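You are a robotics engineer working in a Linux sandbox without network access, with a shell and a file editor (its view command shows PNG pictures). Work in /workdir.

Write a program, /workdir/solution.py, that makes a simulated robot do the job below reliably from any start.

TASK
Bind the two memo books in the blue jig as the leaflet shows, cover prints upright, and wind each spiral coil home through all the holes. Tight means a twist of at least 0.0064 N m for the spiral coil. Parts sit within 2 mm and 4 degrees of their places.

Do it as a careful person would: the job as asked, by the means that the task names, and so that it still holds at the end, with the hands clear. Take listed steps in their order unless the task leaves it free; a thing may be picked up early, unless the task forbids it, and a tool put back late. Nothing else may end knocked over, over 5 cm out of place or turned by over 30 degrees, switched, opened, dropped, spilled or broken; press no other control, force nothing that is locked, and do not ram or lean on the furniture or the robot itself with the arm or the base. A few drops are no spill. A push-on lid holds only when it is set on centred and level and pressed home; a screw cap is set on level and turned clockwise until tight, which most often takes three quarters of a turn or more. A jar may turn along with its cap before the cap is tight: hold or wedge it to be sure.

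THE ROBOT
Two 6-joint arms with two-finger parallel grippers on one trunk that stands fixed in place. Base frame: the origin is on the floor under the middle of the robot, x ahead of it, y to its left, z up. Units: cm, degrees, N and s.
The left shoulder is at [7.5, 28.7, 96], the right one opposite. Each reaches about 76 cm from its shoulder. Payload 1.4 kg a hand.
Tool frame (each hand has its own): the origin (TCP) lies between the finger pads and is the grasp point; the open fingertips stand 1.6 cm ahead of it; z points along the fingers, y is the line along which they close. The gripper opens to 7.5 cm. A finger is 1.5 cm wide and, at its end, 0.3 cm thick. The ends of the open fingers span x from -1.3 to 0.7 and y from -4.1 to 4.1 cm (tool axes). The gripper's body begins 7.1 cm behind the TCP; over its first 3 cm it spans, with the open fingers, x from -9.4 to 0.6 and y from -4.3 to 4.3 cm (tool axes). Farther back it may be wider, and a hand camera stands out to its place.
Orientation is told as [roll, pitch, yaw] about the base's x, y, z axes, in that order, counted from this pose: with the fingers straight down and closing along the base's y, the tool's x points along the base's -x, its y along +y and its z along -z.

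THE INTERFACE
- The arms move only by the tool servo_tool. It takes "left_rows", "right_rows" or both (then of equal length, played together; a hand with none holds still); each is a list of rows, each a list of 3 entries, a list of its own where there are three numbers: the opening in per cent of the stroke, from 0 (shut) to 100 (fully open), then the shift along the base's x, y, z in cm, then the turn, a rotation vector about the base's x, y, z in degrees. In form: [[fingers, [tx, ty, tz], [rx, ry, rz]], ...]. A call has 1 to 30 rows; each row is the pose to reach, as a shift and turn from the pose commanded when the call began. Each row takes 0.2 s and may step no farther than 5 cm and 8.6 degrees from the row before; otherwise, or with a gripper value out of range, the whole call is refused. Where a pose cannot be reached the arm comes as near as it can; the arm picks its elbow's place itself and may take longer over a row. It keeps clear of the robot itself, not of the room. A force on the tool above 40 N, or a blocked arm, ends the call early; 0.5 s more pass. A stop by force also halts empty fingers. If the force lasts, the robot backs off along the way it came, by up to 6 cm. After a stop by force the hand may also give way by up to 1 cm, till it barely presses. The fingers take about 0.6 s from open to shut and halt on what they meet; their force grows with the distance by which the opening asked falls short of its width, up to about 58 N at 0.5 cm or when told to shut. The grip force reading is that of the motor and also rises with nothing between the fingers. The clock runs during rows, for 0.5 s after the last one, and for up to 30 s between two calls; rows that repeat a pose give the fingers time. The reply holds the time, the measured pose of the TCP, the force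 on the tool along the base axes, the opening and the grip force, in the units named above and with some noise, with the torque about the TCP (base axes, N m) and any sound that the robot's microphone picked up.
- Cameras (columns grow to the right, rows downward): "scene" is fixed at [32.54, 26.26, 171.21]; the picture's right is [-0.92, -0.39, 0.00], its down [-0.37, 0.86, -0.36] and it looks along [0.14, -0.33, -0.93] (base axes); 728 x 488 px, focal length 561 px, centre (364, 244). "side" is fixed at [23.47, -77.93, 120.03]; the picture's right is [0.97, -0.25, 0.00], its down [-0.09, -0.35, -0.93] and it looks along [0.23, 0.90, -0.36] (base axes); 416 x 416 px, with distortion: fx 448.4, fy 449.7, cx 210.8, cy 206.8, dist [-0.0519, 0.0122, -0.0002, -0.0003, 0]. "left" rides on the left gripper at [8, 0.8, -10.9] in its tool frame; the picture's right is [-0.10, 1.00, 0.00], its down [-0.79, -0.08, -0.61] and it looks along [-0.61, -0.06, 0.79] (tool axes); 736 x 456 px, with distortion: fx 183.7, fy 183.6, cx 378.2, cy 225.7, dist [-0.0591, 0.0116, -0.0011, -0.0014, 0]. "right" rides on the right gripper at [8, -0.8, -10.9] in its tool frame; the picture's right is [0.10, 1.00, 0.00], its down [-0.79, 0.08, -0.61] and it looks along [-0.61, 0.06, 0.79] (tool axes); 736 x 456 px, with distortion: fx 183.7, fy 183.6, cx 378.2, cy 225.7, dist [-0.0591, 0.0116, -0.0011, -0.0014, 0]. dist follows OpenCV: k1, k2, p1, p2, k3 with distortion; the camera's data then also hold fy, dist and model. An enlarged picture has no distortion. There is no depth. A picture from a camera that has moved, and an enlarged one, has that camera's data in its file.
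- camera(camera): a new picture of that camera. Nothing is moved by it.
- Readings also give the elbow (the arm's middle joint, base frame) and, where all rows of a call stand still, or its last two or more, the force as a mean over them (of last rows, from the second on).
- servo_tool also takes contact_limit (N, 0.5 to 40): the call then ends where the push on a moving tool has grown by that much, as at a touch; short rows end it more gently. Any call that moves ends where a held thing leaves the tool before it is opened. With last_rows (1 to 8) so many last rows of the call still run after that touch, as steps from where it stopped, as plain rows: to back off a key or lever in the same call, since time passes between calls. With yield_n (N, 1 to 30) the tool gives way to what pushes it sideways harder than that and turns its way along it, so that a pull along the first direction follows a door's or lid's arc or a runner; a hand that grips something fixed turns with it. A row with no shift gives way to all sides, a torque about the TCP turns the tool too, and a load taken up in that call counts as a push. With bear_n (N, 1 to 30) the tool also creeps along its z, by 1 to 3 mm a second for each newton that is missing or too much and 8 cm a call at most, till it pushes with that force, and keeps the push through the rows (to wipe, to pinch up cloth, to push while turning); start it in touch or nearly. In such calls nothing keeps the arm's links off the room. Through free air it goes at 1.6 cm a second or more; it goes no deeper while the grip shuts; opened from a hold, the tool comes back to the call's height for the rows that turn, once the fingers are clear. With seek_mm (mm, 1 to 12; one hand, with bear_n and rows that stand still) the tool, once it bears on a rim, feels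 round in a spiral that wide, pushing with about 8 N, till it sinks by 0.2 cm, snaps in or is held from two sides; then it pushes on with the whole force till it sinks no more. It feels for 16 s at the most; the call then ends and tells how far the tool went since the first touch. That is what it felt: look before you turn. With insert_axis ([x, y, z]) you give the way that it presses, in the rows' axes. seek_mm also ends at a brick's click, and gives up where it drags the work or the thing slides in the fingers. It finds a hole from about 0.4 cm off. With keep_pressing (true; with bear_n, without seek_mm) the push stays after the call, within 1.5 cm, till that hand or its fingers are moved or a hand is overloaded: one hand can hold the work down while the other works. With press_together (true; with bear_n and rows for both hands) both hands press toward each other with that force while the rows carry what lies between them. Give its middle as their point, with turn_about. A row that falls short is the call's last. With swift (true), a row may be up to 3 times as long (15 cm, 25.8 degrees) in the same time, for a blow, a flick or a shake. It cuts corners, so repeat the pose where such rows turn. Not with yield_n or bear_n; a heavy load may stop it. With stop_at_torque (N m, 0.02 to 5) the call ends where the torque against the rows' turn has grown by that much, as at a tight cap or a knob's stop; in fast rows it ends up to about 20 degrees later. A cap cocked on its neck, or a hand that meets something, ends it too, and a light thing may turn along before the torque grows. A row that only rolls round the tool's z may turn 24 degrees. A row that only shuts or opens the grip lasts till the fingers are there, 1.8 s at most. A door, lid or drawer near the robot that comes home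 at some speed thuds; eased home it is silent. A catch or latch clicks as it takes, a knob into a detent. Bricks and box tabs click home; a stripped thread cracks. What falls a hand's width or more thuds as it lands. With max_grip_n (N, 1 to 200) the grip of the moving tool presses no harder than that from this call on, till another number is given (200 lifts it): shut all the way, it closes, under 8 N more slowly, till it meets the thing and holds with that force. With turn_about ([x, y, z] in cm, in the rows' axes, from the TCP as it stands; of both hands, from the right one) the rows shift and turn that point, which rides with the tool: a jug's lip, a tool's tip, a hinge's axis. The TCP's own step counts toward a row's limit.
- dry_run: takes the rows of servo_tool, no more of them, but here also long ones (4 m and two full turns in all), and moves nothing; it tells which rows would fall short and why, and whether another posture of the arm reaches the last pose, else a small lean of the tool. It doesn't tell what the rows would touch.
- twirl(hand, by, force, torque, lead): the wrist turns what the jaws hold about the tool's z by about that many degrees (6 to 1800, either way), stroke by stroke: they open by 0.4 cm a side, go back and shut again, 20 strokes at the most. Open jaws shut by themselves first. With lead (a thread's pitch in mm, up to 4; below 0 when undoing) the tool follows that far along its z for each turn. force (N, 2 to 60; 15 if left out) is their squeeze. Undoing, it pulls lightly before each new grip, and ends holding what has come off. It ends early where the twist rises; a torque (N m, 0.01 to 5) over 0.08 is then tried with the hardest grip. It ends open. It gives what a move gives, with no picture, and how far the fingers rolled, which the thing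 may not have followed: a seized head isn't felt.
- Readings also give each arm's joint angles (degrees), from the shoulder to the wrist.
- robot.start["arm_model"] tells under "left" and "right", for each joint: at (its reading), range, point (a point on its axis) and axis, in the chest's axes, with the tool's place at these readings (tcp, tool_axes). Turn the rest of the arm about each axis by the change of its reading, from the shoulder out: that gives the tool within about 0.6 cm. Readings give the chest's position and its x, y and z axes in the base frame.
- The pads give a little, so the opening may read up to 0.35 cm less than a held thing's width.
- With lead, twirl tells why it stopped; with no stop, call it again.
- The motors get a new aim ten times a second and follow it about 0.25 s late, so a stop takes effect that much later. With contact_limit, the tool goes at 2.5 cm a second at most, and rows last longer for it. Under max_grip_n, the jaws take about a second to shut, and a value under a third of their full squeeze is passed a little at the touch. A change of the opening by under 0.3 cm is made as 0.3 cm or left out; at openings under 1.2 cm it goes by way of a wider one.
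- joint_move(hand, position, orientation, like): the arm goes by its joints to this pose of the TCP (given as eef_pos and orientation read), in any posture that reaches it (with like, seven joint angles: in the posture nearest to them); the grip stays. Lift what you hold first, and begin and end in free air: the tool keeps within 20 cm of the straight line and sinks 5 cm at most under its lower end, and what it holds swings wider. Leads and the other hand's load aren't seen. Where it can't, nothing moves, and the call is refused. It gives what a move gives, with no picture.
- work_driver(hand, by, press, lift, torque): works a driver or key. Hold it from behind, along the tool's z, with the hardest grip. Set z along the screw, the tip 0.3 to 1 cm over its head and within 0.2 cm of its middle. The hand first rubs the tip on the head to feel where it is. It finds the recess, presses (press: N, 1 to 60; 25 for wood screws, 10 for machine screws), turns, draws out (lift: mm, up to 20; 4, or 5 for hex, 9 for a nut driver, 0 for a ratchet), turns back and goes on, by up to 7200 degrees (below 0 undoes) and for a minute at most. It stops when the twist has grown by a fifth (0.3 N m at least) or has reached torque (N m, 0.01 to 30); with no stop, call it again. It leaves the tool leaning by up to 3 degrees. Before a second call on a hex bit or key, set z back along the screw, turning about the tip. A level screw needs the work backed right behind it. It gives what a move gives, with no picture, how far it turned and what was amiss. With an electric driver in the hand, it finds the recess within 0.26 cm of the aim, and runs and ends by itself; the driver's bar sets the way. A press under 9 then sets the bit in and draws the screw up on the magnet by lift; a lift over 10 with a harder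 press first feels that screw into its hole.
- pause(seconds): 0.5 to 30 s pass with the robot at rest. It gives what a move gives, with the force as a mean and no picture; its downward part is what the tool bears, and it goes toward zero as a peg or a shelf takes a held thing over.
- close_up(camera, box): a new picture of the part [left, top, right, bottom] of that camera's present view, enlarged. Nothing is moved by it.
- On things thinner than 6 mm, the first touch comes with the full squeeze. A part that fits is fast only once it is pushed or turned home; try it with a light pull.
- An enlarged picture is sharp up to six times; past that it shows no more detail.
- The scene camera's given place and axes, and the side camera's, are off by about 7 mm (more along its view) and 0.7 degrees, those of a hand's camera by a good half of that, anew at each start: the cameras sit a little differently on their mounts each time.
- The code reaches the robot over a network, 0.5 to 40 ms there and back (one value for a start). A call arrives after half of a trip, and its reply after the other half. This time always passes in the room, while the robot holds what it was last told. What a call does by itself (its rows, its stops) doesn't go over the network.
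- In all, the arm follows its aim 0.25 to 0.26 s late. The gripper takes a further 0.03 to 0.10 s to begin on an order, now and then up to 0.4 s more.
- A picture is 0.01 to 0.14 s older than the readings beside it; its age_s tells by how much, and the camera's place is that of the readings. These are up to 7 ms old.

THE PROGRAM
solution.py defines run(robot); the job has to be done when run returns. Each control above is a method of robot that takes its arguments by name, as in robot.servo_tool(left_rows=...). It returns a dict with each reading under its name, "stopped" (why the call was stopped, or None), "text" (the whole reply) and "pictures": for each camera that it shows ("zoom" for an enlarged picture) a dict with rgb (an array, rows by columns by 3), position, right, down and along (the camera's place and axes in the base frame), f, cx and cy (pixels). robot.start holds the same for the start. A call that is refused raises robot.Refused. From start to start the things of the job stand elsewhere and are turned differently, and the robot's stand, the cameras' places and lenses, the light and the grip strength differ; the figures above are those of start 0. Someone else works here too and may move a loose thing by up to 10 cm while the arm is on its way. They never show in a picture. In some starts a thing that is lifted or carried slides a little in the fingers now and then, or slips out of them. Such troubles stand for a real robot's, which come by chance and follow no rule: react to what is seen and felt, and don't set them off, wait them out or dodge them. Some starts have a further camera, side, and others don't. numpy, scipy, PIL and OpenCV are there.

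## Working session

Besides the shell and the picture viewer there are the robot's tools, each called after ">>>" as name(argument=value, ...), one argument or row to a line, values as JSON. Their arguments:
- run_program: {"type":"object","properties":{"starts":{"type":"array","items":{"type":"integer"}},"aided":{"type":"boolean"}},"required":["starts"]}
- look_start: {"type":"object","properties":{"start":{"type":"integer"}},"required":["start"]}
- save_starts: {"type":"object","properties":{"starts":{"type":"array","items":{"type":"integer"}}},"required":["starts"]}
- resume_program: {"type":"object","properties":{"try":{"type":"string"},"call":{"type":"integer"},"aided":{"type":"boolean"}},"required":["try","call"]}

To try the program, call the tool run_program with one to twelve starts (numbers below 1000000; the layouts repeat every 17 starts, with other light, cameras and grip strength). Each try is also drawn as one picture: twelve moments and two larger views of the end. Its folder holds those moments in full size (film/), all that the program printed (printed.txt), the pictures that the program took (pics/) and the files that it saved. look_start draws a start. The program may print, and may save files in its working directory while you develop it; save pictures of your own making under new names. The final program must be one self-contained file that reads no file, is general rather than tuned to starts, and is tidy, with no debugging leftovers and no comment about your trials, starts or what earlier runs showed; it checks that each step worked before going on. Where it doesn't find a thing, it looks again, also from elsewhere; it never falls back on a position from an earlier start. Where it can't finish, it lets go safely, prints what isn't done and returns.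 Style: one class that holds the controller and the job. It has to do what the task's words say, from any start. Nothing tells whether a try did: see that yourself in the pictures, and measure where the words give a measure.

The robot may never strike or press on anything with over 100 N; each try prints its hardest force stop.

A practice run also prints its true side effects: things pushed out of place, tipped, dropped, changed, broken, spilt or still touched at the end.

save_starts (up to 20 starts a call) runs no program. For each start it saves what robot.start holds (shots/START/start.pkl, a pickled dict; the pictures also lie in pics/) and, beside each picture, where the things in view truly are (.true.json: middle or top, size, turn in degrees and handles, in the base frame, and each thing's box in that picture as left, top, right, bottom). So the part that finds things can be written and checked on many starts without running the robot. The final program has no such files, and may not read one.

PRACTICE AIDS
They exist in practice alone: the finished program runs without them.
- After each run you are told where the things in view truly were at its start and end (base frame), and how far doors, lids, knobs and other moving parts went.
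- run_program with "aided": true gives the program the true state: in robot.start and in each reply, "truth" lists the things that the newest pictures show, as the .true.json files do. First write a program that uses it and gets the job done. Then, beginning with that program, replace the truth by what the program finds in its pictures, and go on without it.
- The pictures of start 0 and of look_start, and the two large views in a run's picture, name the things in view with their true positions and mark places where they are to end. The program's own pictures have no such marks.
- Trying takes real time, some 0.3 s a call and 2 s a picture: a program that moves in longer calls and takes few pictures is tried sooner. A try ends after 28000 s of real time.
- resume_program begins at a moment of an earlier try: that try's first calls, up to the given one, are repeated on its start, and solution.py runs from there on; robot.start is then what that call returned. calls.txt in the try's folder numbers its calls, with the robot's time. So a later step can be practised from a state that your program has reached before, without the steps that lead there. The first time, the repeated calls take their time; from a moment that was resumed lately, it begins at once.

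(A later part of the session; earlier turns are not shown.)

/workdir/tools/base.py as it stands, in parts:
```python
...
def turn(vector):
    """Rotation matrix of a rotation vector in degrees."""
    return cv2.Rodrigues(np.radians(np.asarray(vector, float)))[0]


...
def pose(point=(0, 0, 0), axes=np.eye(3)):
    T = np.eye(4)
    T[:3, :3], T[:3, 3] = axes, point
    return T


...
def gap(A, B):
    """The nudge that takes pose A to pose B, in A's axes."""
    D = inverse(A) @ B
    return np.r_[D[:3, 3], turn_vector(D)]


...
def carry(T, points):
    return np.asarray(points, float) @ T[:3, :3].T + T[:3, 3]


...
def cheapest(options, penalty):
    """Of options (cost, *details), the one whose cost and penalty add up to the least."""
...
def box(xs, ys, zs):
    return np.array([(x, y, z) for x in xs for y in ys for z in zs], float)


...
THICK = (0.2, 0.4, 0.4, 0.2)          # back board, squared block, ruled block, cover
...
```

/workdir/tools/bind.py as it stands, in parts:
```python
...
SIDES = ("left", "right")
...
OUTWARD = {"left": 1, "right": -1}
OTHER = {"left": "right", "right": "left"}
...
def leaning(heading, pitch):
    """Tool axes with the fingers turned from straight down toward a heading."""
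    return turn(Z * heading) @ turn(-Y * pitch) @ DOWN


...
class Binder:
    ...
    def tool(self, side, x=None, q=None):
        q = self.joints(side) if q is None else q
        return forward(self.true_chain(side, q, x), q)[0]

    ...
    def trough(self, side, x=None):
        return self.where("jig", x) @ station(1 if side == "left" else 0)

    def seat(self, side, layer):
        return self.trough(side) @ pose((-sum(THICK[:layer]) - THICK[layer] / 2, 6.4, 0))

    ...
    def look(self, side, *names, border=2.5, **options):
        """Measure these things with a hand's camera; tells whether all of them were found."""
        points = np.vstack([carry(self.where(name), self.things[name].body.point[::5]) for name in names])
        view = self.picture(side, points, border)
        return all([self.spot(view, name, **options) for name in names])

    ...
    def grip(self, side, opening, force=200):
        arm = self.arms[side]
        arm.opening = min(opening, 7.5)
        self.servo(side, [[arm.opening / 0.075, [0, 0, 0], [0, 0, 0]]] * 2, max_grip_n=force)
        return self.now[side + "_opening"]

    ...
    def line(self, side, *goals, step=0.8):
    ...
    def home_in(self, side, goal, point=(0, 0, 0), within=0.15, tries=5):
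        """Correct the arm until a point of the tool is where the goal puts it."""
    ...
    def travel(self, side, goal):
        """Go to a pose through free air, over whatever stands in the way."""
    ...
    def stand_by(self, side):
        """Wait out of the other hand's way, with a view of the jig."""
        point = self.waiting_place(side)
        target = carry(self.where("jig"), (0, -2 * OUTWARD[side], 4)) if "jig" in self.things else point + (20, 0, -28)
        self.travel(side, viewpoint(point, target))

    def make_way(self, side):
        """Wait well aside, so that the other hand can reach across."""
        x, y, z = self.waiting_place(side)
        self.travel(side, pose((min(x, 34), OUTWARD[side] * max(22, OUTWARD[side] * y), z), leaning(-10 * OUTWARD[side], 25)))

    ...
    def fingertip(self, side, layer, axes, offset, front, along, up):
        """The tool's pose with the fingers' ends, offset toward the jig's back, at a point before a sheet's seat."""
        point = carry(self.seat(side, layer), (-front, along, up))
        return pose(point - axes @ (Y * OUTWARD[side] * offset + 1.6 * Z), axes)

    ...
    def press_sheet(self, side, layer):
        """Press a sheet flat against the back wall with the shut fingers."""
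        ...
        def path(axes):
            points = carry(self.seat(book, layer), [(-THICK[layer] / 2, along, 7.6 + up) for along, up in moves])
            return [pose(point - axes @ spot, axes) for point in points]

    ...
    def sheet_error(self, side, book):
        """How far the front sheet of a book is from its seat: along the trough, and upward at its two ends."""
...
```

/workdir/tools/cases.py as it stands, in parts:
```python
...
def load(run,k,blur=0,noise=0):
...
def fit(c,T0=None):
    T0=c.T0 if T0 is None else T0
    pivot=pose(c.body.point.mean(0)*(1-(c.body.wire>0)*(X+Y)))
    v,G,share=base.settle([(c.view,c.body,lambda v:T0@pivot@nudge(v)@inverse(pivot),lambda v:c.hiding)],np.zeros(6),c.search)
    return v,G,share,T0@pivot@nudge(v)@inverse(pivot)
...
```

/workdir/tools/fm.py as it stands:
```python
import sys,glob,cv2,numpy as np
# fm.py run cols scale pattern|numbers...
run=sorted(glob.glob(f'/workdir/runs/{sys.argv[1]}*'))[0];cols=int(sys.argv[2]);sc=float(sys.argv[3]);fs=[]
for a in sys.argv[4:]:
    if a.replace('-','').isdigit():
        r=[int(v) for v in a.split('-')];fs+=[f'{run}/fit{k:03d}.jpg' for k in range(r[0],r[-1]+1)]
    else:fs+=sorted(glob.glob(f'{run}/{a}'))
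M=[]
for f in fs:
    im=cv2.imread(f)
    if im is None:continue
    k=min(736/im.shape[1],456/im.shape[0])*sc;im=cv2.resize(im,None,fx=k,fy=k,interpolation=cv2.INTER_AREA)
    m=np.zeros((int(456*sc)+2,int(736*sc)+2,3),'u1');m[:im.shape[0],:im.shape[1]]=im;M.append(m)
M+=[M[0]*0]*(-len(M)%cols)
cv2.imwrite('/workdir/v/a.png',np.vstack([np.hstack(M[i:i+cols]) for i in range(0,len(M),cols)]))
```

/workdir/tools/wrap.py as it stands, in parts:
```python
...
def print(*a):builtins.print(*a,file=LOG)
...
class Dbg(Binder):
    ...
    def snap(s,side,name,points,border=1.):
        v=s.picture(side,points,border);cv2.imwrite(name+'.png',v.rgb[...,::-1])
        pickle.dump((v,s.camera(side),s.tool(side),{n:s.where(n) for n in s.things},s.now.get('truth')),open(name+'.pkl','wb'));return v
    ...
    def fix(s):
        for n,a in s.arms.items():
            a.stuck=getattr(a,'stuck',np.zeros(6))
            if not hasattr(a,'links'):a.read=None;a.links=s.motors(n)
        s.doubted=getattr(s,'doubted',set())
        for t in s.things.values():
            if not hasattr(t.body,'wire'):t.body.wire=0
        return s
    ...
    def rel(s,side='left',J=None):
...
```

View /workdir/v/b.png

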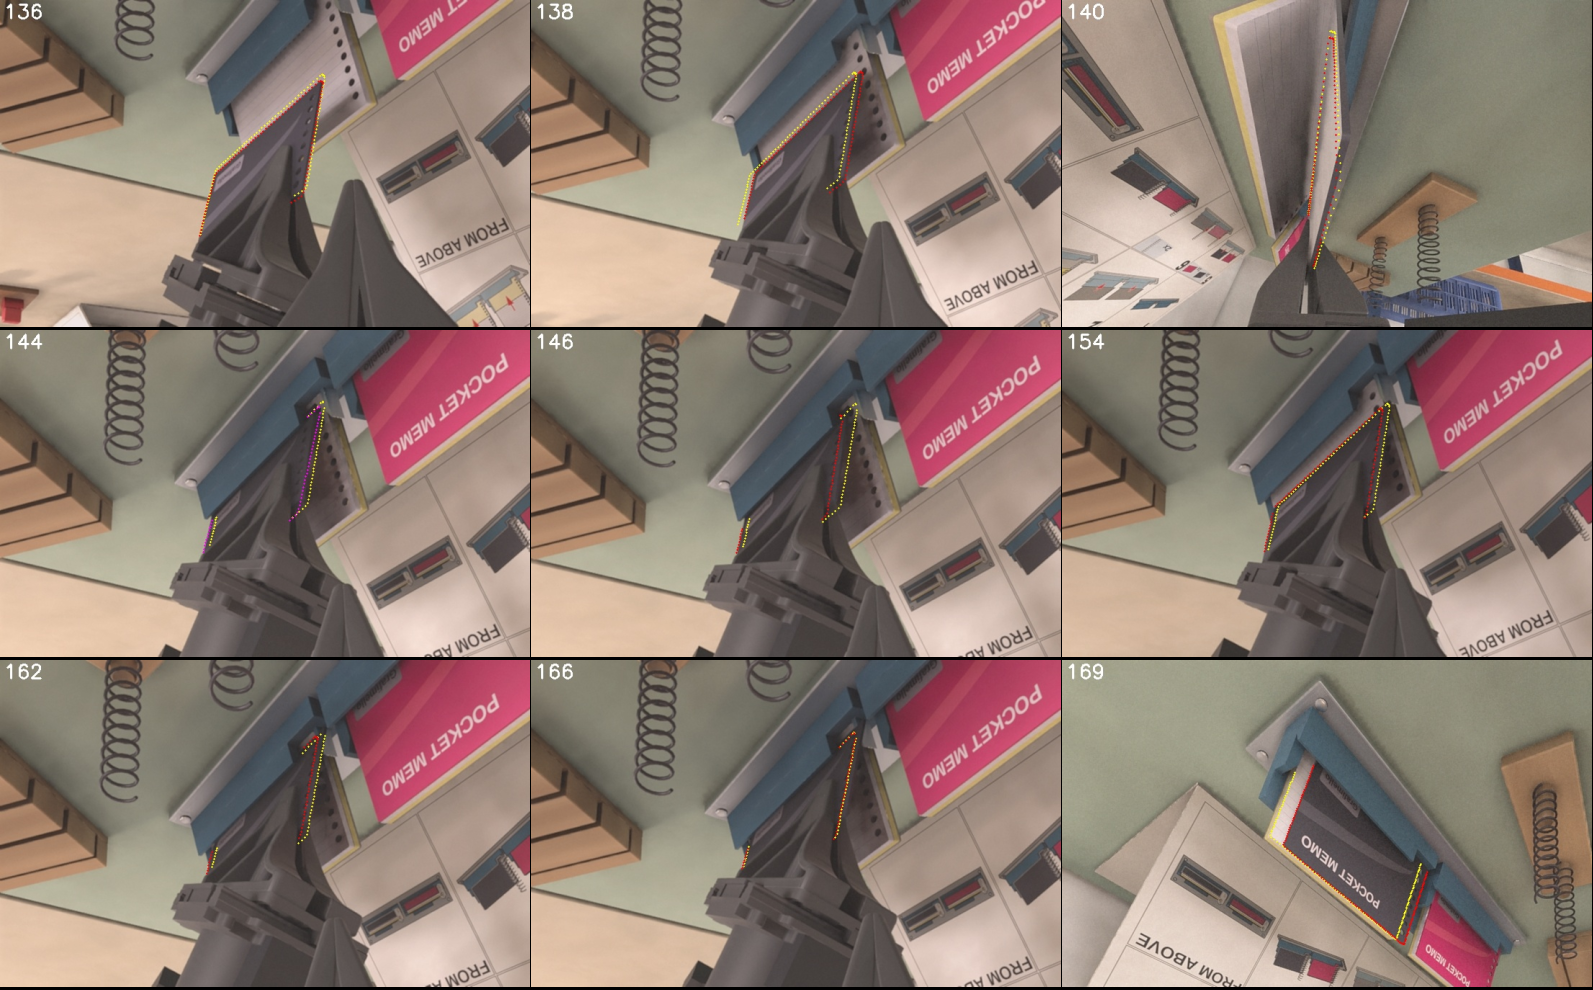

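View /workdir/v/a.png

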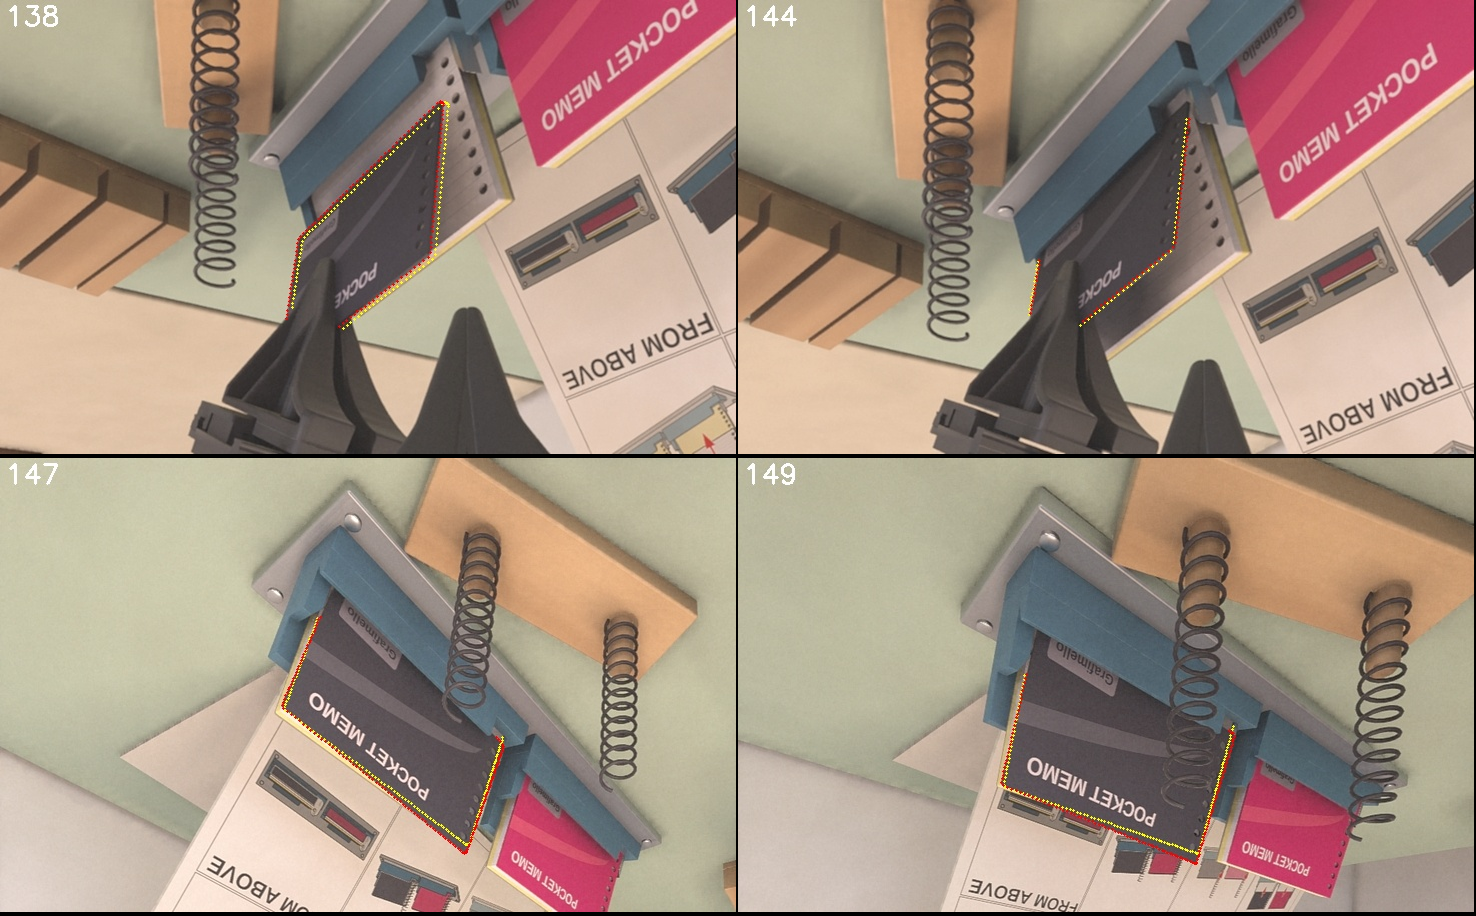

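```bash
cd /workdir; grep -e "error right 3" runs/078_start109/log.txt | tr '\n' ' ' | cut -c1-900; echo; cat > tools/x_wipe.py <<'EOF'
import sys; sys.path.insert(0,'/workdir/tools')
from wrap import *
def wipe(self,side,layer,deep,a0,a1,u0,u1):
    hardship, face = self.hardship(side, 0, ["jig", side + " sheet", OTHER[side] + " hand"]), THICK[layer] / 2 - deep
    def at(front, up, d, tilt, lean, along):
        axes = turn(-Y * tilt) @ leaning(-90 * OUTWARD[side], lean)
        return self.fingertip(side, layer, axes, 0.3, front, along * OUTWARD[side]+d, up)
    cost, *slant = cheapest([(abs(tilt - 14) / 12 + abs(lean - 28) / 25 + abs(along) / 3, tilt, lean, along)
                             for tilt in (8, 14, 22, 30, 38) for lean in (5, 16, 28, 38) for along in (-1.5, 0, 1.5)],
                            lambda *slant: hardship([at(2.2, 9,a0, *slant), at(1.1, 3.4,a0, *slant), at(face, 2.9,a1, *slant)]))
    print('plan',cost,slant)
    self.grip(side, 0, 25)
    self.travel(side, at(2.2, 9,a0, *slant))
    self.look(side, "jig")
    self.line(side, at(1.1, u0+.2,a0, *slant), step=1)
    self.line(side, at(face, u0,a0, *slant), step=0.3)
    print(' pressed',gap(at(face, u0,a0, *slant),self.tool(side)),self.now[side+'_ft_force'])
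    self.line(side, at(face, u1,a1, *slant), step=0.3)
    print(' wiped',gap(at(face, u1,a1, *slant),self.tool(side)),self.now[side+'_ft_force'])
    self.snap(OTHER[side],f'w{self.n}',carry(self.trough(side),box((-2,1),(-1,15),(0,9))))
    self.line(side, at(1.3, u1+.3,a1, *slant), at(2.2, 9.5,a1, *slant), step=1)
    self.stand_by(side)
    print('ERR',deep,a0,a1,np.array(self.sheet_error(side,side) or 9),self.rel(side))
def go(robot,state):
    d=Dbg(robot,state).fix()
    d.stand_by('right');print('ERR',np.array(d.sheet_error('right','right')),d.rel('right'))
    for a in((.3,.6,-.6,3.2,2.9),(.3,.8,-1.2,3.4,2.9),(.55,.8,-1.2,3.4,2.9)):wipe(d,'right',3,*a)
EOF
cat > solution.py <<'EOF'
import sys; sys.path.insert(0,'/workdir/tools')
from x_wipe import *
def run(robot):
    go(robot,'/workdir/runs/078_start114/state284.pkl' if robot.start['time']<495 else '/workdir/runs/078_start109/state317.pkl')
EOF
```

```text
   error right 3 [ 0.97 -0.04 -0.05]    error right 3 [ 0.94 -0.08 -0.06]    error right 3 [ 0.71 -0.02 -0.04]    error right 3 [ 0.71 -0.07 -0.05]    error right 3 [ 0.72 -0.03 -0.03]    error right 3 [ 0.72 -0.1  -0.04]    error right 3 [ 0.69 -0.02 -0.02]    error right 3 [ 0.69 -0.07 -0.05]    error right 3 [ 0.72 -0.03 -0.03]    error right 3 [ 0.72 -0.11 -0.04]    error right 3 [ 0.69 -0.03 -0.04]    error right 3 [ 0.7  -0.12 -0.03]    error right 3 [ 0.7  -0.03 -0.04]    error right 3 [ 0.68 -0.06 -0.06]    error right 3 [ 0.72 -0.03 -0.04]    error right 3 [ 0.71 -0.08 -0.05]    error right 3 [ 0.7  -0.04 -0.05]    error right 3 [ 0.68 -0.08 -0.05]    error right 3 [ 0.7  -0.03 -0.03]    error right 3 [ 0.7  -0.11 -0.04]    error right 3 [ 0.7  -0.03 -0.03]    error right 3 [ 0.69 -0.08 -0.05]    error right 3 [ 0.7  -0.04 -0.04]    error right 3 [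 0.68 -0.08 -0.06]    error rig
```

>>> resume_program(
  try="078_start114",
  call=284,
  aided=true,
)

```text
start 114: the program ran to its end; ended at 551 s after 32 calls; force stops 0; side effects: none; picture: runs/079_start114/film.png
truly, at the start (base frame, cm): back board middle [39.5, 26.6, 78.4], turned -96.0 degrees; squared block middle [35.9, 27.0, 78.4], turned -96.0 degrees; ruled block middle [32.3, 27.4, 78.4], turned -96.0 degrees; front cover middle [28.7, 27.7, 78.4], turned -96.0 degrees; back board middle [39.7, -26.0, 78.4], turned -100.0 degrees; squared block middle [36.2, -25.4, 78.4], turned -100.0 degrees; ruled block middle [32.6, -24.8, 78.4], turned -100.0 degrees; front cover middle [29.1, -24.2, 78.4], turned -100.0 degrees; spiral coil middle [36.0, -4.1, 80.1], turned -67.0 degrees; spiral coil middle [39.2, -11.4, 80.1], turned -67.0 degrees; peg board middle [37.6, -7.7, 76.1], turned -67.0 degrees; sheet rack middle [34.4, -25.1, 75.3], turned -100.0 degrees; sheet rack middle [34.1, 27.2, 75.3], turned -96.0 degrees; leaflet middle [64.6, 7.6, 87.3], turned -97.0 degrees
truly, at the end (base frame, cm): back board middle [47.4, 7.0, 79.3], turned -90.0 degrees; squared block middle [47.1, 7.0, 79.4], turned -90.0 degrees; ruled block middle [46.7, 7.0, 79.5], turned -90.0 degrees; front cover middle [46.4, 7.0, 79.6], turned -90.0 degrees; back board middle [47.4, -8.4, 79.3], turned -90.0 degrees; squared block middle [47.1, -8.4, 79.4], turned -90.0 degrees; ruled block middle [46.7, -8.4, 79.5], turned -90.0 degrees; front cover middle [46.5, -8.4, 79.9], turned -90.0 degrees; spiral coil middle [36.0, -4.1, 80.1], turned -67.0 degrees; spiral coil middle [39.2, -11.4, 80.1], turned -67.0 degrees; sheet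 rack middle [34.3, -25.1, 75.3], turned -101.0 degrees; sheet rack middle [33.8, 27.2, 75.3], turned -96.0 degrees; peg board middle [37.6, -7.7, 76.1], turned -67.0 degrees; leaflet middle [64.6, 7.6, 87.3], turned -97.0 degrees
```

>>> resume_program(
  try="078_start109",
  call=317,
  aided=true,
)

```text
start 109: the program ran to its end; ended at 562 s after 32 calls; force stops 0; side effects: none; picture: runs/080_start109/film.png
truly, at the start (base frame, cm): back board middle [39.8, 31.9, 78.4], turned -101.0 degrees; squared block middle [36.3, 32.5, 78.4], turned -101.0 degrees; ruled block middle [32.7, 33.2, 78.4], turned -101.0 degrees; front cover middle [29.2, 33.9, 78.4], turned -101.0 degrees; back board middle [36.3, -14.9, 78.4], turned -126.0 degrees; squared block middle [33.4, -12.7, 78.4], turned -126.0 degrees; ruled block middle [30.5, -10.6, 78.4], turned -126.0 degrees; front cover middle [27.7, -8.5, 78.4], turned -126.0 degrees; spiral coil middle [35.3, 15.7, 80.1], turned -100.0 degrees; spiral coil middle [33.9, 7.8, 80.1], turned -100.0 degrees; sheet rack middle [34.5, 32.9, 75.3], turned -101.0 degrees; sheet rack middle [32.0, -11.7, 75.3], turned -126.0 degrees; peg board middle [34.6, 11.7, 76.1], turned -100.0 degrees; leaflet middle [67.1, 14.2, 87.3], turned -92.0 degrees
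truly, at the end (base frame, cm): back board middle [47.4, 17.0, 79.3], turned -90.0 degrees; squared block middle [47.1, 17.0, 79.4], turned -90.0 degrees; ruled block middle [46.7, 17.0, 79.5], turned -90.0 degrees; front cover middle [46.4, 17.0, 79.6], turned -90.0 degrees; back board middle [47.4, 1.7, 79.3], turned -90.0 degrees; squared block middle [47.1, 1.6, 79.4], turned -90.0 degrees; ruled block middle [46.7, 1.6, 79.5], turned -90.0 degrees; front cover middle [46.4, 2.4, 79.6], turned -90.0 degrees; spiral coil middle [35.3, 15.7, 80.1], turned -100.0 degrees; spiral coil middle [33.9, 7.8, 80.1], turned -100.0 degrees; sheet rack middle [31.9, -11.6, 75.3], turned -126.0 degrees; sheet rack middle [35.2, 32.7, 75.3], turned -101.0 degrees; peg board middle [34.6, 11.7, 76.1], turned -100.0 degrees; leaflet middle [67.1, 14.2, 87.3], turned -92.0 degrees
```

```bash
cd /workdir; for r in 079 080; do grep -v -e travel -e "   fit" runs/$r*/log.txt | cut -c1-200; done
```

```text
ERR [0.19 0.01 0.65]  | b [-0.17  0.1   0.04] 15 | f [-1.19  0.1   0.38] 15
plan 1.9519989527547426 [8, 5, -1.5]
 pressed [-0.09  0.13 -0.18 -0.1  -0.24 -0.17] [-6.6, -4.0, 0.8]
 wiped [-0.17  0.28  0.21 -0.7  -0.35 -0.05] [5.2, 5.6, -0.7]
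ERR 0.3 0.6 -0.6 [0.18 0.01 0.65]  | b [-0.17  0.1   0.04] 15 | f [-1.19  0.1   0.38] 15
plan 1.997117839750048 [8, 38, 1.5]
 pressed [-0.13  0.15 -0.03 -0.24  0.03 -0.09] [-6.1, -1.3, 0.8]
 wiped [ 0.16  0.36  0.06 -0.73  0.23  0.34] [4.9, 1.8, -2.3]
ERR 0.3 0.8 -1.2 [0.18 0.02 0.64]  | b [-0.17  0.1   0.04] 15 | f [-1.19  0.1   0.38] 15
plan 1.9914479305220212 [8, 38, 1.5]
 pressed [-0.11  0.38 -0.02 -0.73 -0.12  0.44] [-6.0, -0.3, 1.0]
 wiped [-0.33  0.42  0.26 -0.99 -0.77  0.4 ] [3.8, 1.7, -1.6]
ERR 0.55 0.8 -1.2 [0.19 0.01 0.64]  | b [-0.17  0.1   0.04] 15 | f [-1.19  0.1   0.38] 15
ERR [ 0.97 -0.03 -0.05]  | b [-0.17  0.2   0.04] 15 | f [-1.21  1.1   0.07] 15
plan 0.03804616896140238 [14, 28, 0]
 pressed [-0.12  0.57 -0.02 -0.97 -0.12  0.03] [-6.4, -4.2, 0.9]
 wiped [-0.22  0.67  0.2  -1.52 -0.59  0.01] [3.5, 4.2, -1.2]
ERR 0.3 0.6 -0.6 [ 0.95 -0.02 -0.04]  | b [-0.17  0.2   0.04] 15 | f [-1.21  1.1   0.07] 15
plan 0.033050980285909526 [14, 28, 0]
 pressed [-0.1   0.58 -0.01 -1.09 -0.16 -0.1 ] [-6.1, -3.3, 0.9]
 wiped [-0.26  0.64  0.23 -1.53 -0.43 -0.07] [4.2, 4.0, -0.9]
ERR 0.3 0.8 -1.2 [ 0.87 -0.03 -0.04]  | b [-0.17  0.2   0.04] 15 | f [-1.21  1.    0.07] 15
plan 0.05437424360201063 [14, 28, 0]
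 pressed [-0.18  0.82  0.01 -1.77 -0.09  0.14] [-7.2, -3.9, 1.2]
 wiped [-0.41  0.9   0.28 -2.04 -0.57  0.14] [3.3, 4.1, -1.6]
ERR 0.55 0.8 -1.2 [ 0.81 -0.03 -0.05]  | b [-0.17  0.2   0.04] 15 | f [-1.21  0.9   0.07] 15
```

```bash
cd /workdir; cat > tools/x_wipe.py <<'EOF'
import sys; sys.path.insert(0,'/workdir/tools')
from wrap import *
def knock(self,book,start,over,up=3.0,past=0.5):
    layer=self.laid[book]-1
    def path(axes):
        pts=[(-2.5,start,up+3),(-1.2,start,up),(past,start,up),(past,6.35-over,up),(past,6.9,up),(-1.5,6.9,up),(-2.5,6.9,up+3)]
        return [pose(carry(self.seat(book,layer),p)-axes@(0.3,-0.3,1.6),axes) for p in pts]
    options=[(abs(lean-48)/10+abs(heading+5)/20,side,leaning(heading,lean)) for side in SIDES for lean in(32,40,48,56) for heading in(-35,-25,-15,-5,5)]
    hardship = {side: self.hardship(side, 0, ["jig", "left sheet", "right sheet", OTHER[side] + " hand"]) for side in SIDES}
    cost, side, axes = cheapest(options, lambda side, axes: hardship[side](path(axes)[:5], 1.2))
    print('plan',cost,side,axes[:,2])
    self.make_way(OTHER[side]);self.grip(side,0,25);self.travel(side,path(axes)[0]);self.look(side,'jig')
    self.line(side,path(axes)[1]);self.home_in(side,path(axes)[1],(0,0,1.6))
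    pts=carry(self.trough(book),box((-2,1),(9,16),(0,9)))
    self.line(side,path(axes)[2],step=.3);print(' in',gap(path(axes)[2],self.tool(side)));self.snap(OTHER[side],f'w{self.n}',pts)
    self.line(side,path(axes)[3],step=.3);print(' pushed',gap(path(axes)[3],self.tool(side)),self.now[side+'_ft_force']);self.snap(OTHER[side],f'w{self.n}',pts);print(self.rel(book))
    self.line(side,*path(axes)[4:],step=.5)
    self.stand_by(side);self.stand_by(OTHER[side])
    e=self.sheet_error(book,book);print('ERR',np.array(e or 9),self.rel(book));return e
def go(robot,state):
    d=Dbg(robot,state).fix()
    d.stand_by('right');e=d.sheet_error('right','right')
    for over in(1,2):
        e=knock(d,'right',6.35+max(0,e[0]+.3*(e[2]-e[1]))+.35,over)
    d.press_sheet('right',3);d.stand_by('right');print('ERR',np.array(d.sheet_error('right','right')),d.rel('right'))
EOF
```

```text
(no output)
```

>>> resume_program(
  try="078_start114",
  call=284,
  aided=true,
)

```text
start 114: the program ran to its end; ended at 566 s after 37 calls; force stops 0; side effects: none; picture: runs/081_start114/film.png
truly, at the start (base frame, cm): back board middle [39.5, 26.6, 78.4], turned -96.0 degrees; squared block middle [35.9, 27.0, 78.4], turned -96.0 degrees; ruled block middle [32.3, 27.4, 78.4], turned -96.0 degrees; front cover middle [28.7, 27.7, 78.4], turned -96.0 degrees; back board middle [39.7, -26.0, 78.4], turned -100.0 degrees; squared block middle [36.2, -25.4, 78.4], turned -100.0 degrees; ruled block middle [32.6, -24.8, 78.4], turned -100.0 degrees; front cover middle [29.1, -24.2, 78.4], turned -100.0 degrees; spiral coil middle [36.0, -4.1, 80.1], turned -67.0 degrees; spiral coil middle [39.2, -11.4, 80.1], turned -67.0 degrees; peg board middle [37.6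, -7.7, 76.1], turned -67.0 degrees; sheet rack middle [34.4, -25.1, 75.3], turned -100.0 degrees; sheet rack middle [34.1, 27.2, 75.3], turned -96.0 degrees; leaflet middle [64.6, 7.6, 87.3], turned -97.0 degrees
truly, at the end (base frame, cm): back board middle [47.4, 7.0, 79.3], turned -90.0 degrees; squared block middle [47.1, 7.0, 79.4], turned -90.0 degrees; ruled block middle [46.7, 7.0, 79.5], turned -90.0 degrees; front cover middle [46.4, 7.0, 79.6], turned -90.0 degrees; back board middle [47.4, -8.4, 79.3], turned -90.0 degrees; squared block middle [47.1, -8.4, 79.4], turned -90.0 degrees; ruled block middle [46.7, -8.4, 79.5], turned -90.0 degrees; front cover middle [46.5, -8.4, 79.9], turned -90.0 degrees; spiral coil middle [36.0, -4.1, 80.1], turned -67.0 degrees; spiral coil middle [39.2, -11.4, 80.1], turned -67.0 degrees; sheet rack middle [34.3, -25.1, 75.3], turned -101.0 degrees; peg board middle [37.6, -7.7, 76.1], turned -67.0 degrees; sheet rack middle [33.8, 27.2, 75.3], turned -96.0 degrees; leaflet middle [64.6, 7.6, 87.3], turned -97.0 degrees
```

>>> resume_program(
  try="078_start109",
  call=317,
  aided=true,
)

```text
start 109: the program ran to its end; ended at 585 s after 36 calls; force stops 0; side effects: none; picture: runs/082_start109/film.png
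truly, at the start (base frame, cm): back board middle [39.8, 31.9, 78.4], turned -101.0 degrees; squared block middle [36.3, 32.5, 78.4], turned -101.0 degrees; ruled block middle [32.7, 33.2, 78.4], turned -101.0 degrees; front cover middle [29.2, 33.9, 78.4], turned -101.0 degrees; back board middle [36.3, -14.9, 78.4], turned -126.0 degrees; squared block middle [33.4, -12.7, 78.4], turned -126.0 degrees; ruled block middle [30.5, -10.6, 78.4], turned -126.0 degrees; front cover middle [27.7, -8.5, 78.4], turned -126.0 degrees; spiral coil middle [35.3, 15.7, 80.1], turned -100.0 degrees; spiral coil middle [33.9, 7.8, 80.1], turned -100.0 degrees; sheet rack middle [34.5, 32.9, 75.3], turned -101.0 degrees; sheet rack middle [32.0, -11.7, 75.3], turned -126.0 degrees; peg board middle [34.6, 11.7, 76.1], turned -100.0 degrees; leaflet middle [67.1, 14.2, 87.3], turned -92.0 degrees
truly, at the end (base frame, cm): back board middle [47.4, 17.0, 79.3], turned -90.0 degrees; squared block middle [47.1, 17.0, 79.4], turned -90.0 degrees; ruled block middle [46.7, 17.0, 79.5], turned -90.0 degrees; front cover middle [46.4, 17.0, 79.6], turned -90.0 degrees; back board middle [47.4, 1.7, 79.3], turned -90.0 degrees; squared block middle [47.1, 1.6, 79.4], turned -90.0 degrees; ruled block middle [46.7, 1.6, 79.5], turned -90.0 degrees; front cover middle [46.4, 2.3, 79.6], turned -90.0 degrees; spiral coil middle [35.3, 15.7, 80.1], turned -100.0 degrees; spiral coil middle [33.9, 7.8, 80.1], turned -100.0 degrees; sheet rack middle [31.9, -11.6, 75.3], turned -126.0 degrees; sheet rack middle [35.2, 32.7, 75.3], turned -101.0 degrees; peg board middle [34.6, 11.7, 76.1], turned -100.0 degrees; leaflet middle [67.1, 14.2, 87.3], turned -92.0 degrees
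```

```bash
cd /workdir; for r in 081 082; do grep -v -e travel -e "   fit" runs/$r*/log.txt | cut -c1-200; done; python3 tools/fm.py 081 4 0.5 'w*.png'; cp v/a.png v/b.png; python3 tools/fm.py 082 4 0.5 'w*.png'; python3 -c "
import cv2,numpy as np;cv2.imwrite('v/a.png',np.vstack([cv2.imread('v/b.png'),cv2.imread('v/a.png')]))"
```

```text
plan 0.844741812734566 left [ 0.64 -0.06 -0.77]
 in [-0.05  0.13 -0.01  0.06 -0.1  -0.16]
 pushed [-0.05  1.74 -0.17 -3.49  0.29  0.52] [-6.9, 9.3, 4.1]
 | b [-0.17  0.1   0.04] 15 | f [-1.19  0.1   0.38] 15
ERR [0.18 0.01 0.65]  | b [-0.17  0.1   0.04] 15 | f [-1.19  0.1   0.38] 15
plan 1.3027552237377464 left [ 0.62 -0.17 -0.77]
 in [-0.06  0.03 -0.09  0.06 -0.21  0.16]
 pushed [ 0.47  2.76 -0.6  -5.47  1.94  0.77] [-7.4, 11.6, 5.7]
 | b [-0.17  0.1   0.04] 15 | f [-1.19  0.1   0.38] 15
ERR [0.16 0.01 0.65]  | b [-0.17  0.1   0.04] 15 | f [-1.19  0.1   0.38] 15
   plan press 1.43 [14, 5, -1.5]
== pressed right call 319 t=561.5
ERR [0.17 0.01 0.65]  | b [-0.17  0.1   0.04] 15 | f [-1.19  0.1   0.38] 15
plan 3.4990651162522153 left [ 0.72 -0.19 -0.67]
 in [-0.19 -0.08 -0.09  0.01 -0.24 -0.12]
 pushed [ 0.04  2.02 -0.47 -4.67  0.67  0.22] [-8.5, 9.0, 7.2]
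 | b [-0.29  0.2   0.11] 16 | f [-1.21  0.8   0.07] 16
ERR [ 0.7  -0.02 -0.03]  | b [-0.17  0.2   0.04] 15 | f [-1.21  0.8   0.07] 15
plan 5.247113068811742 left [ 0.72 -0.19 -0.67]
 in [-0.26  0.07 -0.09 -0.08 -0.33  0.02]
 pushed [ 0.26  2.91 -0.66 -6.63  1.1   0.58] [-9.5, 11.6, 8.9]
 | b [-0.29  0.2   0.11] 16 | f [-1.21  0.8   0.07] 16
ERR [ 0.73 -0.05 -0.04]  | b [-0.27  0.2   0.01] 16 | f [-1.21  0.8   0.07] 16
   plan press 0.04 [14, 28, 0]
== pressed right call 351 t=580.6
ERR [ 0.7  -0.03 -0.05]  | b [-0.17  0.2   0.04] 15 | f [-1.21  0.8   0.07] 15
```

View /workdir/v/a.png

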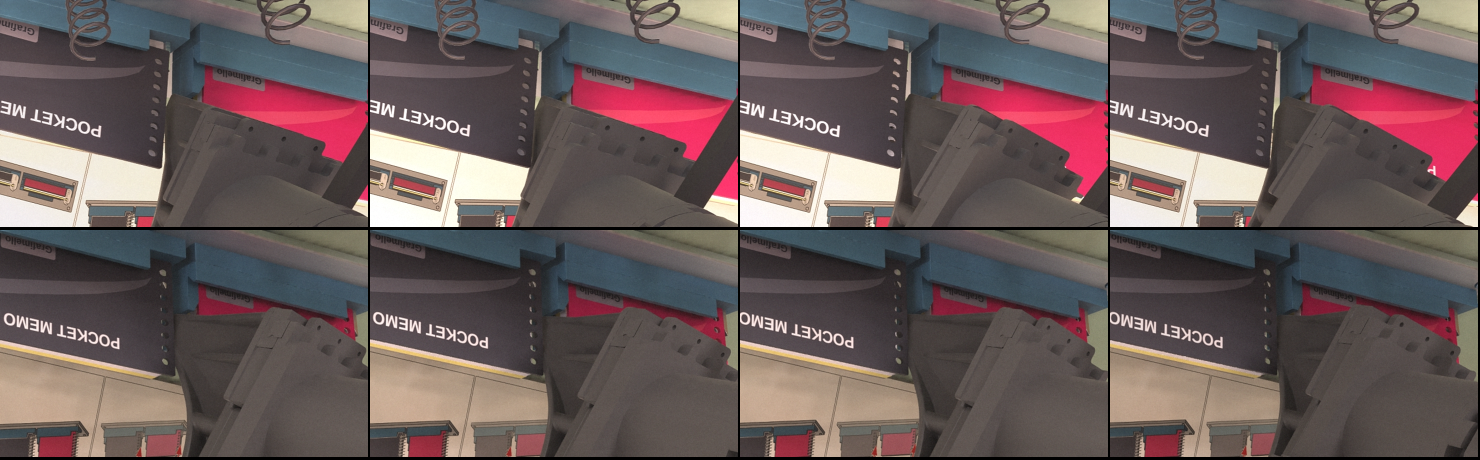

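```bash
cd /workdir; for r in runs/077_start10[78] runs/078_*; do echo -n "${r##*start}: "; awk '/== step/{printf "| "} /^ *down \[/{gsub(/[\[\]]/," ");printf "%s/%.1f ", $3, $4-$9}' $r/log.txt; echo; done; cd tools; export OMP_NUM_THREADS=1 OPENBLAS_NUM_THREADS=1; cat > t_load.py <<'EOF'
import sys,random
from cases import *
from multiprocessing import Pool
fs=sorted(f for p in sys.argv[1].split(',') for f in glob.glob(f'/workdir/runs/{p}*/case*.pkl'))
def one(f):
    run=f.split('/')[-2];k=int(f.split('case')[-1][:-4]);P=pickle.load(open(f,'rb'))
    if 'load' not in P[-1] or P[1].wire or P[0]['side'] in P[-1]:return None
    c=load(run,k);a=fit(c)
    if max(np.linalg.norm(a[0][:3]),np.linalg.norm(a[0][3:])/9)<.33:return run,k,c.name,None
    c.search=np.linalg.inv(np.linalg.inv(c.search)+np.diag(1/np.square([.2,.25,.25,1.6,1,1])));b=fit(c)
    return run,k,c.name,c.body.tints,a[0],a[2],b[0],b[2]
with Pool(2) as p:R=[r for r in p.map(one,fs,20) if r]
print(len(R))
for r in R:
    if r[3] is not None:print(r[0],r[1],r[2][0],r[3],r[4][:4],'%.2f'%r[5],'tight',r[6][:4],'%.2f'%r[7])
EOF
python3 t_load.py 056,061,077,078
```

```text
107: | | 0.07/0.1 | 0.53/1.6 -0.21/0.4 | 0.05/0.2 | 0.07/-0.1 | 0.02/0.3 | -0.01/-0.1 | 0.02/0.0 | -0.05/0.1 | | 
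108: | | 0.14/0.2 0.02/0.1 | -0.07/0.3 | 0.11/-0.0 | -0.06/-0.0 | 0.09/-0.1 | -0.09/0.1 | 0.1/-0.1 | -0.04/0.1 | | 
109: | | 0.07/0.2 | 0.13/0.0 | 0.13/-0.0 | -0.01/0.0 | 0.14/-0.0 0.02/-0.1 | 0.12/-0.1 | 0.12/-0.1 | -1.11/0.3 0.02/1.4 0.27/0.1 0.18/0.3 
110: | | 0.06/0.1 | -0.05/0.0 | 0.01/-0.0 | -0.01/-0.0 | 0.01/0.1 | 0./-0.0 | 0.07/0.1 | 0.16/0.1 0.01/0.1 | | 
111: | | 0.1/0.4 | -0.01/0.0 | 0.09/0.1 | -0.01/-0.1 | -0.02/-0.0 | -0.01/-0.0 | -0.05/0.2 | 0.03/0.0 | | 
112: | | 0.19/0.1 0.11/0.0 | 0.06/0.3 | 0.12/-0.0 | -0.05/0.2 | 0.11/-0.0 | 0.06/0.0 | 0.1/0.1 | -0.07/0.3 | | 
113: | | 0.04/0.0 | -0.02/0.1 | 0.11/0.0 | 0.02/0.1 | 0.09/0.0 | -0.13/0.1 | 0.15/-0.0 0.02/-0.1 | -0.05/0.1 | | 
114: | | -0.05/0.1 | 0.11/0.1 | -0.05/0.0 | -0.03/-0.1 | 0.2/-0.1 0.1/-0.1 | 0.01/0.0 | 0.02/0.1 | 0.09/-0.1 
115: | | 0.03/0.0 | -0.03/-0.0 | 0.07/0.1 | 0.08/0.0 | 0.08/0.2 | 0.02/-0.0 | 0.06/-0.4 | -0.11/0.2 | | 
152: | | 0.08/0.0 | -0./0.2 | 0.07/0.0 | 0.03/-0.0 | 0.05/0.0 | 0.01/-0.0 | 0.05/0.2 | 0.15/0.1 -0.01/0.1 | | 
581
056_start17 20 l [5] [-0.02 -0.16  0.41  0.33] 0.96 tight [ 0.03 -0.08  0.34  0.35] 0.95
056_start17 76 l [5] [-0.03 -0.39  0.42 -0.1 ] 0.99 tight [ 0.03 -0.3   0.33 -0.06] 0.99
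056_start17 104 l [4] [0.04 0.04 0.5  0.2 ] 0.95 tight [0.07 0.08 0.46 0.21] 0.95
056_start19 22 l [5] [ 0.18 -0.29  0.2  -0.24] 1.00 tight [ 0.22 -0.2   0.12 -0.2 ] 1.00
056_start21 42 r [5] [0.16 0.25 0.19 0.14] 0.96 tight [0.19 0.19 0.12 0.1 ] 0.96
056_start21 54 l [3] [-0.05 -0.14 -0.38  1.37] 1.00 tight [-0.07 -0.17 -0.35  1.32] 1.00
056_start21 70 r [3] [0.06 0.24 0.25 0.14] 0.96 tight [0.11 0.15 0.15 0.08] 0.96
056_start21 74 r [3] [0.16 0.22 0.32 0.4 ] 0.82 tight [0.21 0.1  0.19 0.43] 0.82
056_start21 98 r [5] [0.02 0.3  0.2  0.12] 0.99 tight [0.07 0.22 0.12 0.07] 0.99
056_start25 36 r [5] [ 0.17  0.27  0.18 -0.01] 0.95 tight [ 0.19  0.24  0.16 -0.03] 0.95
056_start25 62 r [3] [-0.1   0.08 -0.52  1.  ] 0.97 tight [-0.12  0.1  -0.5   0.99] 0.97
056_start25 76 l [5] [-0.01 -0.27  0.27  0.14] 1.00 tight [ 0.03 -0.21  0.22  0.16] 1.00
056_start25 92 r [5] [0.07 0.32 0.15 0.05] 0.87 tight [0.11 0.27 0.1  0.02] 0.87
056_start25 104 l [4] [0.04 0.02 0.06 3.45] 1.00 tight [0.03 0.01 0.06 3.34] 1.00
056_start25 106 l [4] [ 0.26 -0.07  0.2  -0.11] 1.00 tight [ 0.26 -0.07  0.2  -0.12] 1.00
056_start25 118 r [6] [-0.05 -0.03  0.37  0.2 ] 0.99 tight [-0.02 -0.06  0.34  0.18] 0.98
056_start25 120 r [6] [ 0.16  0.3   0.14 -0.05] 0.94 tight [ 0.19  0.27  0.11 -0.07] 0.94
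056_start30 34 r [5] [ 0.06 -0.34 -0.19 -0.03] 0.98 tight [ 0.01 -0.27 -0.14  0.  ] 0.97
056_start30 48 l [3] [-0.03 -0.16  0.36  0.69] 1.00 tight [ 0.   -0.12  0.32  0.69] 1.00
056_start30 64 r [3] [-0.02  0.28  0.21  0.22] 0.98 tight [0.04 0.21 0.14 0.19] 0.98
056_start30 92 r [5] [-0.01  0.32  0.21  0.21] 0.96 tight [0.05 0.23 0.12 0.15] 0.95
056_start30 120 r [6] [0.19 0.19 0.19 0.08] 0.88 tight [0.21 0.17 0.17 0.07] 0.88
056_start30 124 r [6] [ 0.14 -0.12  1.46 -2.05] 0.59 tight [ 0.06 -0.04  0.03 -0.33] 0.74
056_start30 126 r [6] [ 0.03 -0.07 -1.61  1.83] 0.89 tight [ 0.01 -0.06  0.14  0.94] 0.47
061_start18 22 l [5] [ 0.09  0.34 -0.41 -0.08] 0.73 tight [-0.06  0.18 -0.22  0.15] 0.72
061_start18 48 r [5] [-0.02 -0.4  -0.16  0.44] 0.87 tight [-0.07 -0.33 -0.1   0.46] 0.85
061_start20 22 l [5] [ 0.12  0.25 -0.27  0.59] 0.97 tight [-0.01  0.06 -0.03  0.21] 0.93
061_start20 34 r [5] [ 0.06  0.32  0.05 -0.11] 0.97 tight [ 0.09  0.29  0.02 -0.13] 0.97
061_start23 48 l [3] [ 0.   -0.33 -0.01  0.29] 1.00 tight [ 0.02 -0.31 -0.02  0.3 ] 1.00
061_start38 46 r [5] [-0.15 -0.31 -0.26 -0.22] 0.97 tight [-0.2  -0.22 -0.16 -0.18] 0.97
061_start38 50 r [5] [-0.05 -0.31 -0.37 -0.74] 0.88 tight [-0.16 -0.08 -0.15 -0.53] 0.83
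061_start38 74 r [3] [-0.24 -0.25 -0.2  -0.11] 0.98 tight [-0.27 -0.22 -0.16 -0.11] 0.97
061_start38 102 r [5] [-0.23 -0.25 -0.22 -0.09] 0.98 tight [-0.25 -0.21 -0.17 -0.08] 0.98
061_start38 130 r [6] [-0.12 -0.31 -0.25 -0.13] 0.98 tight [-0.16 -0.25 -0.19 -0.1 ] 0.98
061_start38 142 r [6] [-0.22  0.25  0.2  -0.26] 0.99 tight [-0.14  0.14  0.09 -0.29] 0.97
061_start38 149 r [6] [ 0.03  0.34  0.48 -0.21] 1.00 tight [ 0.09  0.26  0.41 -0.23] 1.00
061_start38 151 r [6] [-0.11 -0.3  -0.29 -0.11] 0.99 tight [-0.15 -0.24 -0.23 -0.09] 0.99
061_start38 155 r [6] [-0.07 -0.03 -0.34 -0.17] 1.00 tight [-0.1   0.03 -0.26 -0.27] 1.00
061_start46 34 r [5] [-0.04 -0.18 -1.16 -7.83] 0.99 tight [-0.21  0.1  -0.86 -6.14] 0.98
077_start101 74 r [3] [0.1  0.29 0.13 0.09] 0.95 tight [0.14 0.25 0.08 0.08] 0.96
077_start101 88 l [7] [-0.04 -0.1  -0.99 -6.55] 1.00 tight [-0.08 -0.06 -0.23 -4.94] 0.58
077_start101 106 r [7] [0.1  0.3  0.13 0.15] 0.97 tight [0.13 0.25 0.08 0.13] 0.97
077_start101 136 r [7] [0.1  0.32 0.17 0.1 ] 0.97 tight [0.14 0.27 0.12 0.07] 0.97
077_start107 36 r [7] [ 0.02  0.15 -0.73 -0.06] 0.98 tight [-0.02  0.21 -0.67 -0.03] 0.97
077_start107 38 r [7] [-0.08 -0.36 -0.21  0.43] 0.92 tight [-0.1  -0.25 -0.17 -0.23] 0.86
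077_start107 44 r [7] [ 0.    0.37  0.25 -0.43] 0.89 tight [0.02 0.27 0.14 0.82] 0.84
077_start108 20 l [7] [ 0.14  0.07 -0.43  1.23] 0.87 tight [-0.02 -0.15 -0.15  0.42] 0.83
077_start108 48 r [7] [ 0.   -0.27  0.21 -0.22] 0.70 tight [-0.   -0.25  0.18  0.14] 0.74
077_start108 106 r [7] [-0.04  0.35  0.21  0.24] 0.93 tight [0.04 0.25 0.12 0.18] 0.93
077_start118 84 l [7] [-0.   -0.31 -0.4  -3.39] 1.00 tight [-0.01 -0.31 -0.39 -3.29] 1.00
077_start135 22 l [7] [-0.13 -0.31  0.25 -0.78] 0.82 tight [ 0.06 -0.01  0.04 -0.46] 0.77
077_start135 84 l [7] [-0.02 -0.33 -0.13  0.46] 1.00 tight [-0.   -0.31 -0.16  0.47] 1.00
078_start109 22 l [7] [ 0.27 -0.2   0.13 -0.21] 0.94 tight [ 0.29 -0.17  0.11 -0.2 ] 0.92
078_start109 38 r [7] [0.09 0.5  0.25 0.9 ] 0.91 tight [0.17 0.36 0.11 0.64] 0.92
078_start109 70 r [3] [0.1  0.46 0.17 0.06] 0.94 tight [0.17 0.34 0.05 0.01] 0.96
078_start109 106 r [7] [0.17 0.44 0.16 0.16] 0.99 tight [0.21 0.35 0.07 0.13] 1.00
078_start109 136 r [6] [-0.05 -0.04  0.43  0.49] 0.97 tight [-0.   -0.14  0.34  0.42] 0.98
078_start109 138 r [6] [0.12 0.53 0.25 0.74] 0.75 tight [0.22 0.32 0.02 0.35] 0.75
078_start109 144 r [6] [-0.04 -0.66 -0.45  4.62] 0.46 tight [-0.12 -0.46 -0.09 -1.78] 0.47
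078_start109 146 r [6] [ 0.   -1.27  0.08 -1.55] 0.54 tight [-0.11 -0.41 -0.03  0.44] 0.38
078_start109 148 r [6] [0.09 0.49 0.1  0.39] 0.64 tight [ 0.17  0.33 -0.06  0.15] 0.66
078_start109 154 r [6] [-0.02 -0.62  0.14 -0.75] 0.55 tight [-0.07 -0.54 -0.01  0.47] 0.77
078_start109 156 r [6] [0.05 0.62 0.18 0.08] 0.66 tight [ 0.14  0.33 -0.01  0.24] 0.70
078_start109 162 r [6] [-0.03 -0.7  -0.2  -1.17] 0.56 tight [-0.11 -0.49  0.02 -0.94] 0.55
078_start110 20 l [7] [-0.02 -0.22 -0.62  0.05] 0.97 tight [-0.05 -0.24 -0.6   0.03] 0.97
078_start110 36 r [7] [ 0.01  0.33  0.07 -0.16] 0.94 tight [ 0.04  0.28  0.03 -0.19] 0.94
078_start110 38 r [7] [-0.11 -0.34 -0.16 -0.12] 0.85 tight [-0.17 -0.25 -0.09 -0.05] 0.86
078_start110 52 l [3] [ 0.02 -0.14  0.34  0.44] 0.99 tight [ 0.05 -0.11  0.3   0.46] 0.99
078_start110 70 r [3] [-0.21 -0.28 -0.21 -0.06] 0.91 tight [-0.23 -0.24 -0.18 -0.04] 0.91
078_start110 100 r [7] [-0.02  0.35  0.14 -0.3 ] 0.98 tight [ 0.01  0.3   0.09 -0.36] 0.97
078_start110 102 r [7] [-0.16 -0.32 -0.19 -0.14] 0.97 tight [-0.19 -0.28 -0.15 -0.11] 0.97
078_start110 134 r [6] [-0.18 -0.32 -0.24 -0.27] 0.97 tight [-0.21 -0.28 -0.2  -0.26] 0.97
078_start110 140 r [6] [-0.02  0.29  0.16 -0.51] 0.89 tight [ 0.02  0.24  0.09 -0.21] 0.88
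078_start111 28 l [7] [-0.01 -0.17  0.42  1.64] 0.83 tight [ 0.02 -0.14  0.11  0.22] 0.88
078_start112 40 r [7] [ 0.04  0.04 -0.76  0.39] 0.94 tight [-0.02  0.13 -0.69  0.42] 0.93
078_start113 22 l [7] [ 0.21  0.01  0.27 -0.09] 0.96 tight [ 0.21  0.01  0.26 -0.09] 0.96
078_start113 102 r [7] [0.09 0.31 0.16 0.22] 0.99 tight [0.12 0.26 0.11 0.19] 0.99
078_start113 138 r [6] [0.05 0.36 0.2  0.05] 0.97 tight [0.1  0.28 0.13 0.03] 0.97
078_start113 144 r [6] [-0.01 -0.27 -0.33 -0.02] 0.90 tight [-0.05 -0.2  -0.23 -0.21] 0.89
078_start114 20 l [7] [-0.   -0.21 -0.59 -6.03] 0.96 tight [-0.03 -0.25 -0.53 -5.79] 0.96
078_start114 38 r [7] [-0.07 -0.3  -0.27 -0.05] 0.94 tight [-0.13 -0.2  -0.19 -0.  ] 0.94
078_start114 68 r [3] [ 0.01  0.33  0.03 -0.17] 0.99 tight [ 0.04  0.28 -0.01 -0.2 ] 0.99
078_start114 104 r [7] [-0.    0.08 -0.2  -4.21] 0.99 tight [-0.02  0.1  -0.18 -4.  ] 0.99
078_start114 138 r [6] [-0.08 -0.27 -0.18 -0.1 ] 0.84 tight [-0.12 -0.2  -0.12 -0.06] 0.84
078_start115 124 l [4] [-0.01 -0.1  -0.72  0.33] 0.87 tight [ 0.   -0.08 -0.07  0.28] 0.91
078_start152 68 r [3] [ 0.01  0.37 -0.02 -0.39] 1.00 tight [ 0.03  0.34 -0.05 -0.4 ] 1.00
078_start152 70 r [3] [-0.16 -0.31 -0.16 -0.17] 0.98 tight [-0.19 -0.27 -0.12 -0.15] 0.97
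078_start152 100 r [7] [-0.01  0.41  0.12 -0.18] 0.98 tight [ 0.02  0.37  0.07 -0.2 ] 0.98
078_start152 102 r [7] [-0.19 -0.24 -0.12 -0.05] 0.96 tight [-0.21 -0.22 -0.1  -0.03] 0.96
078_start152 134 r [6] [-0.16 -0.28 -0.16 -0.19] 0.97 tight [-0.19 -0.24 -0.13 -0.17] 0.96
```

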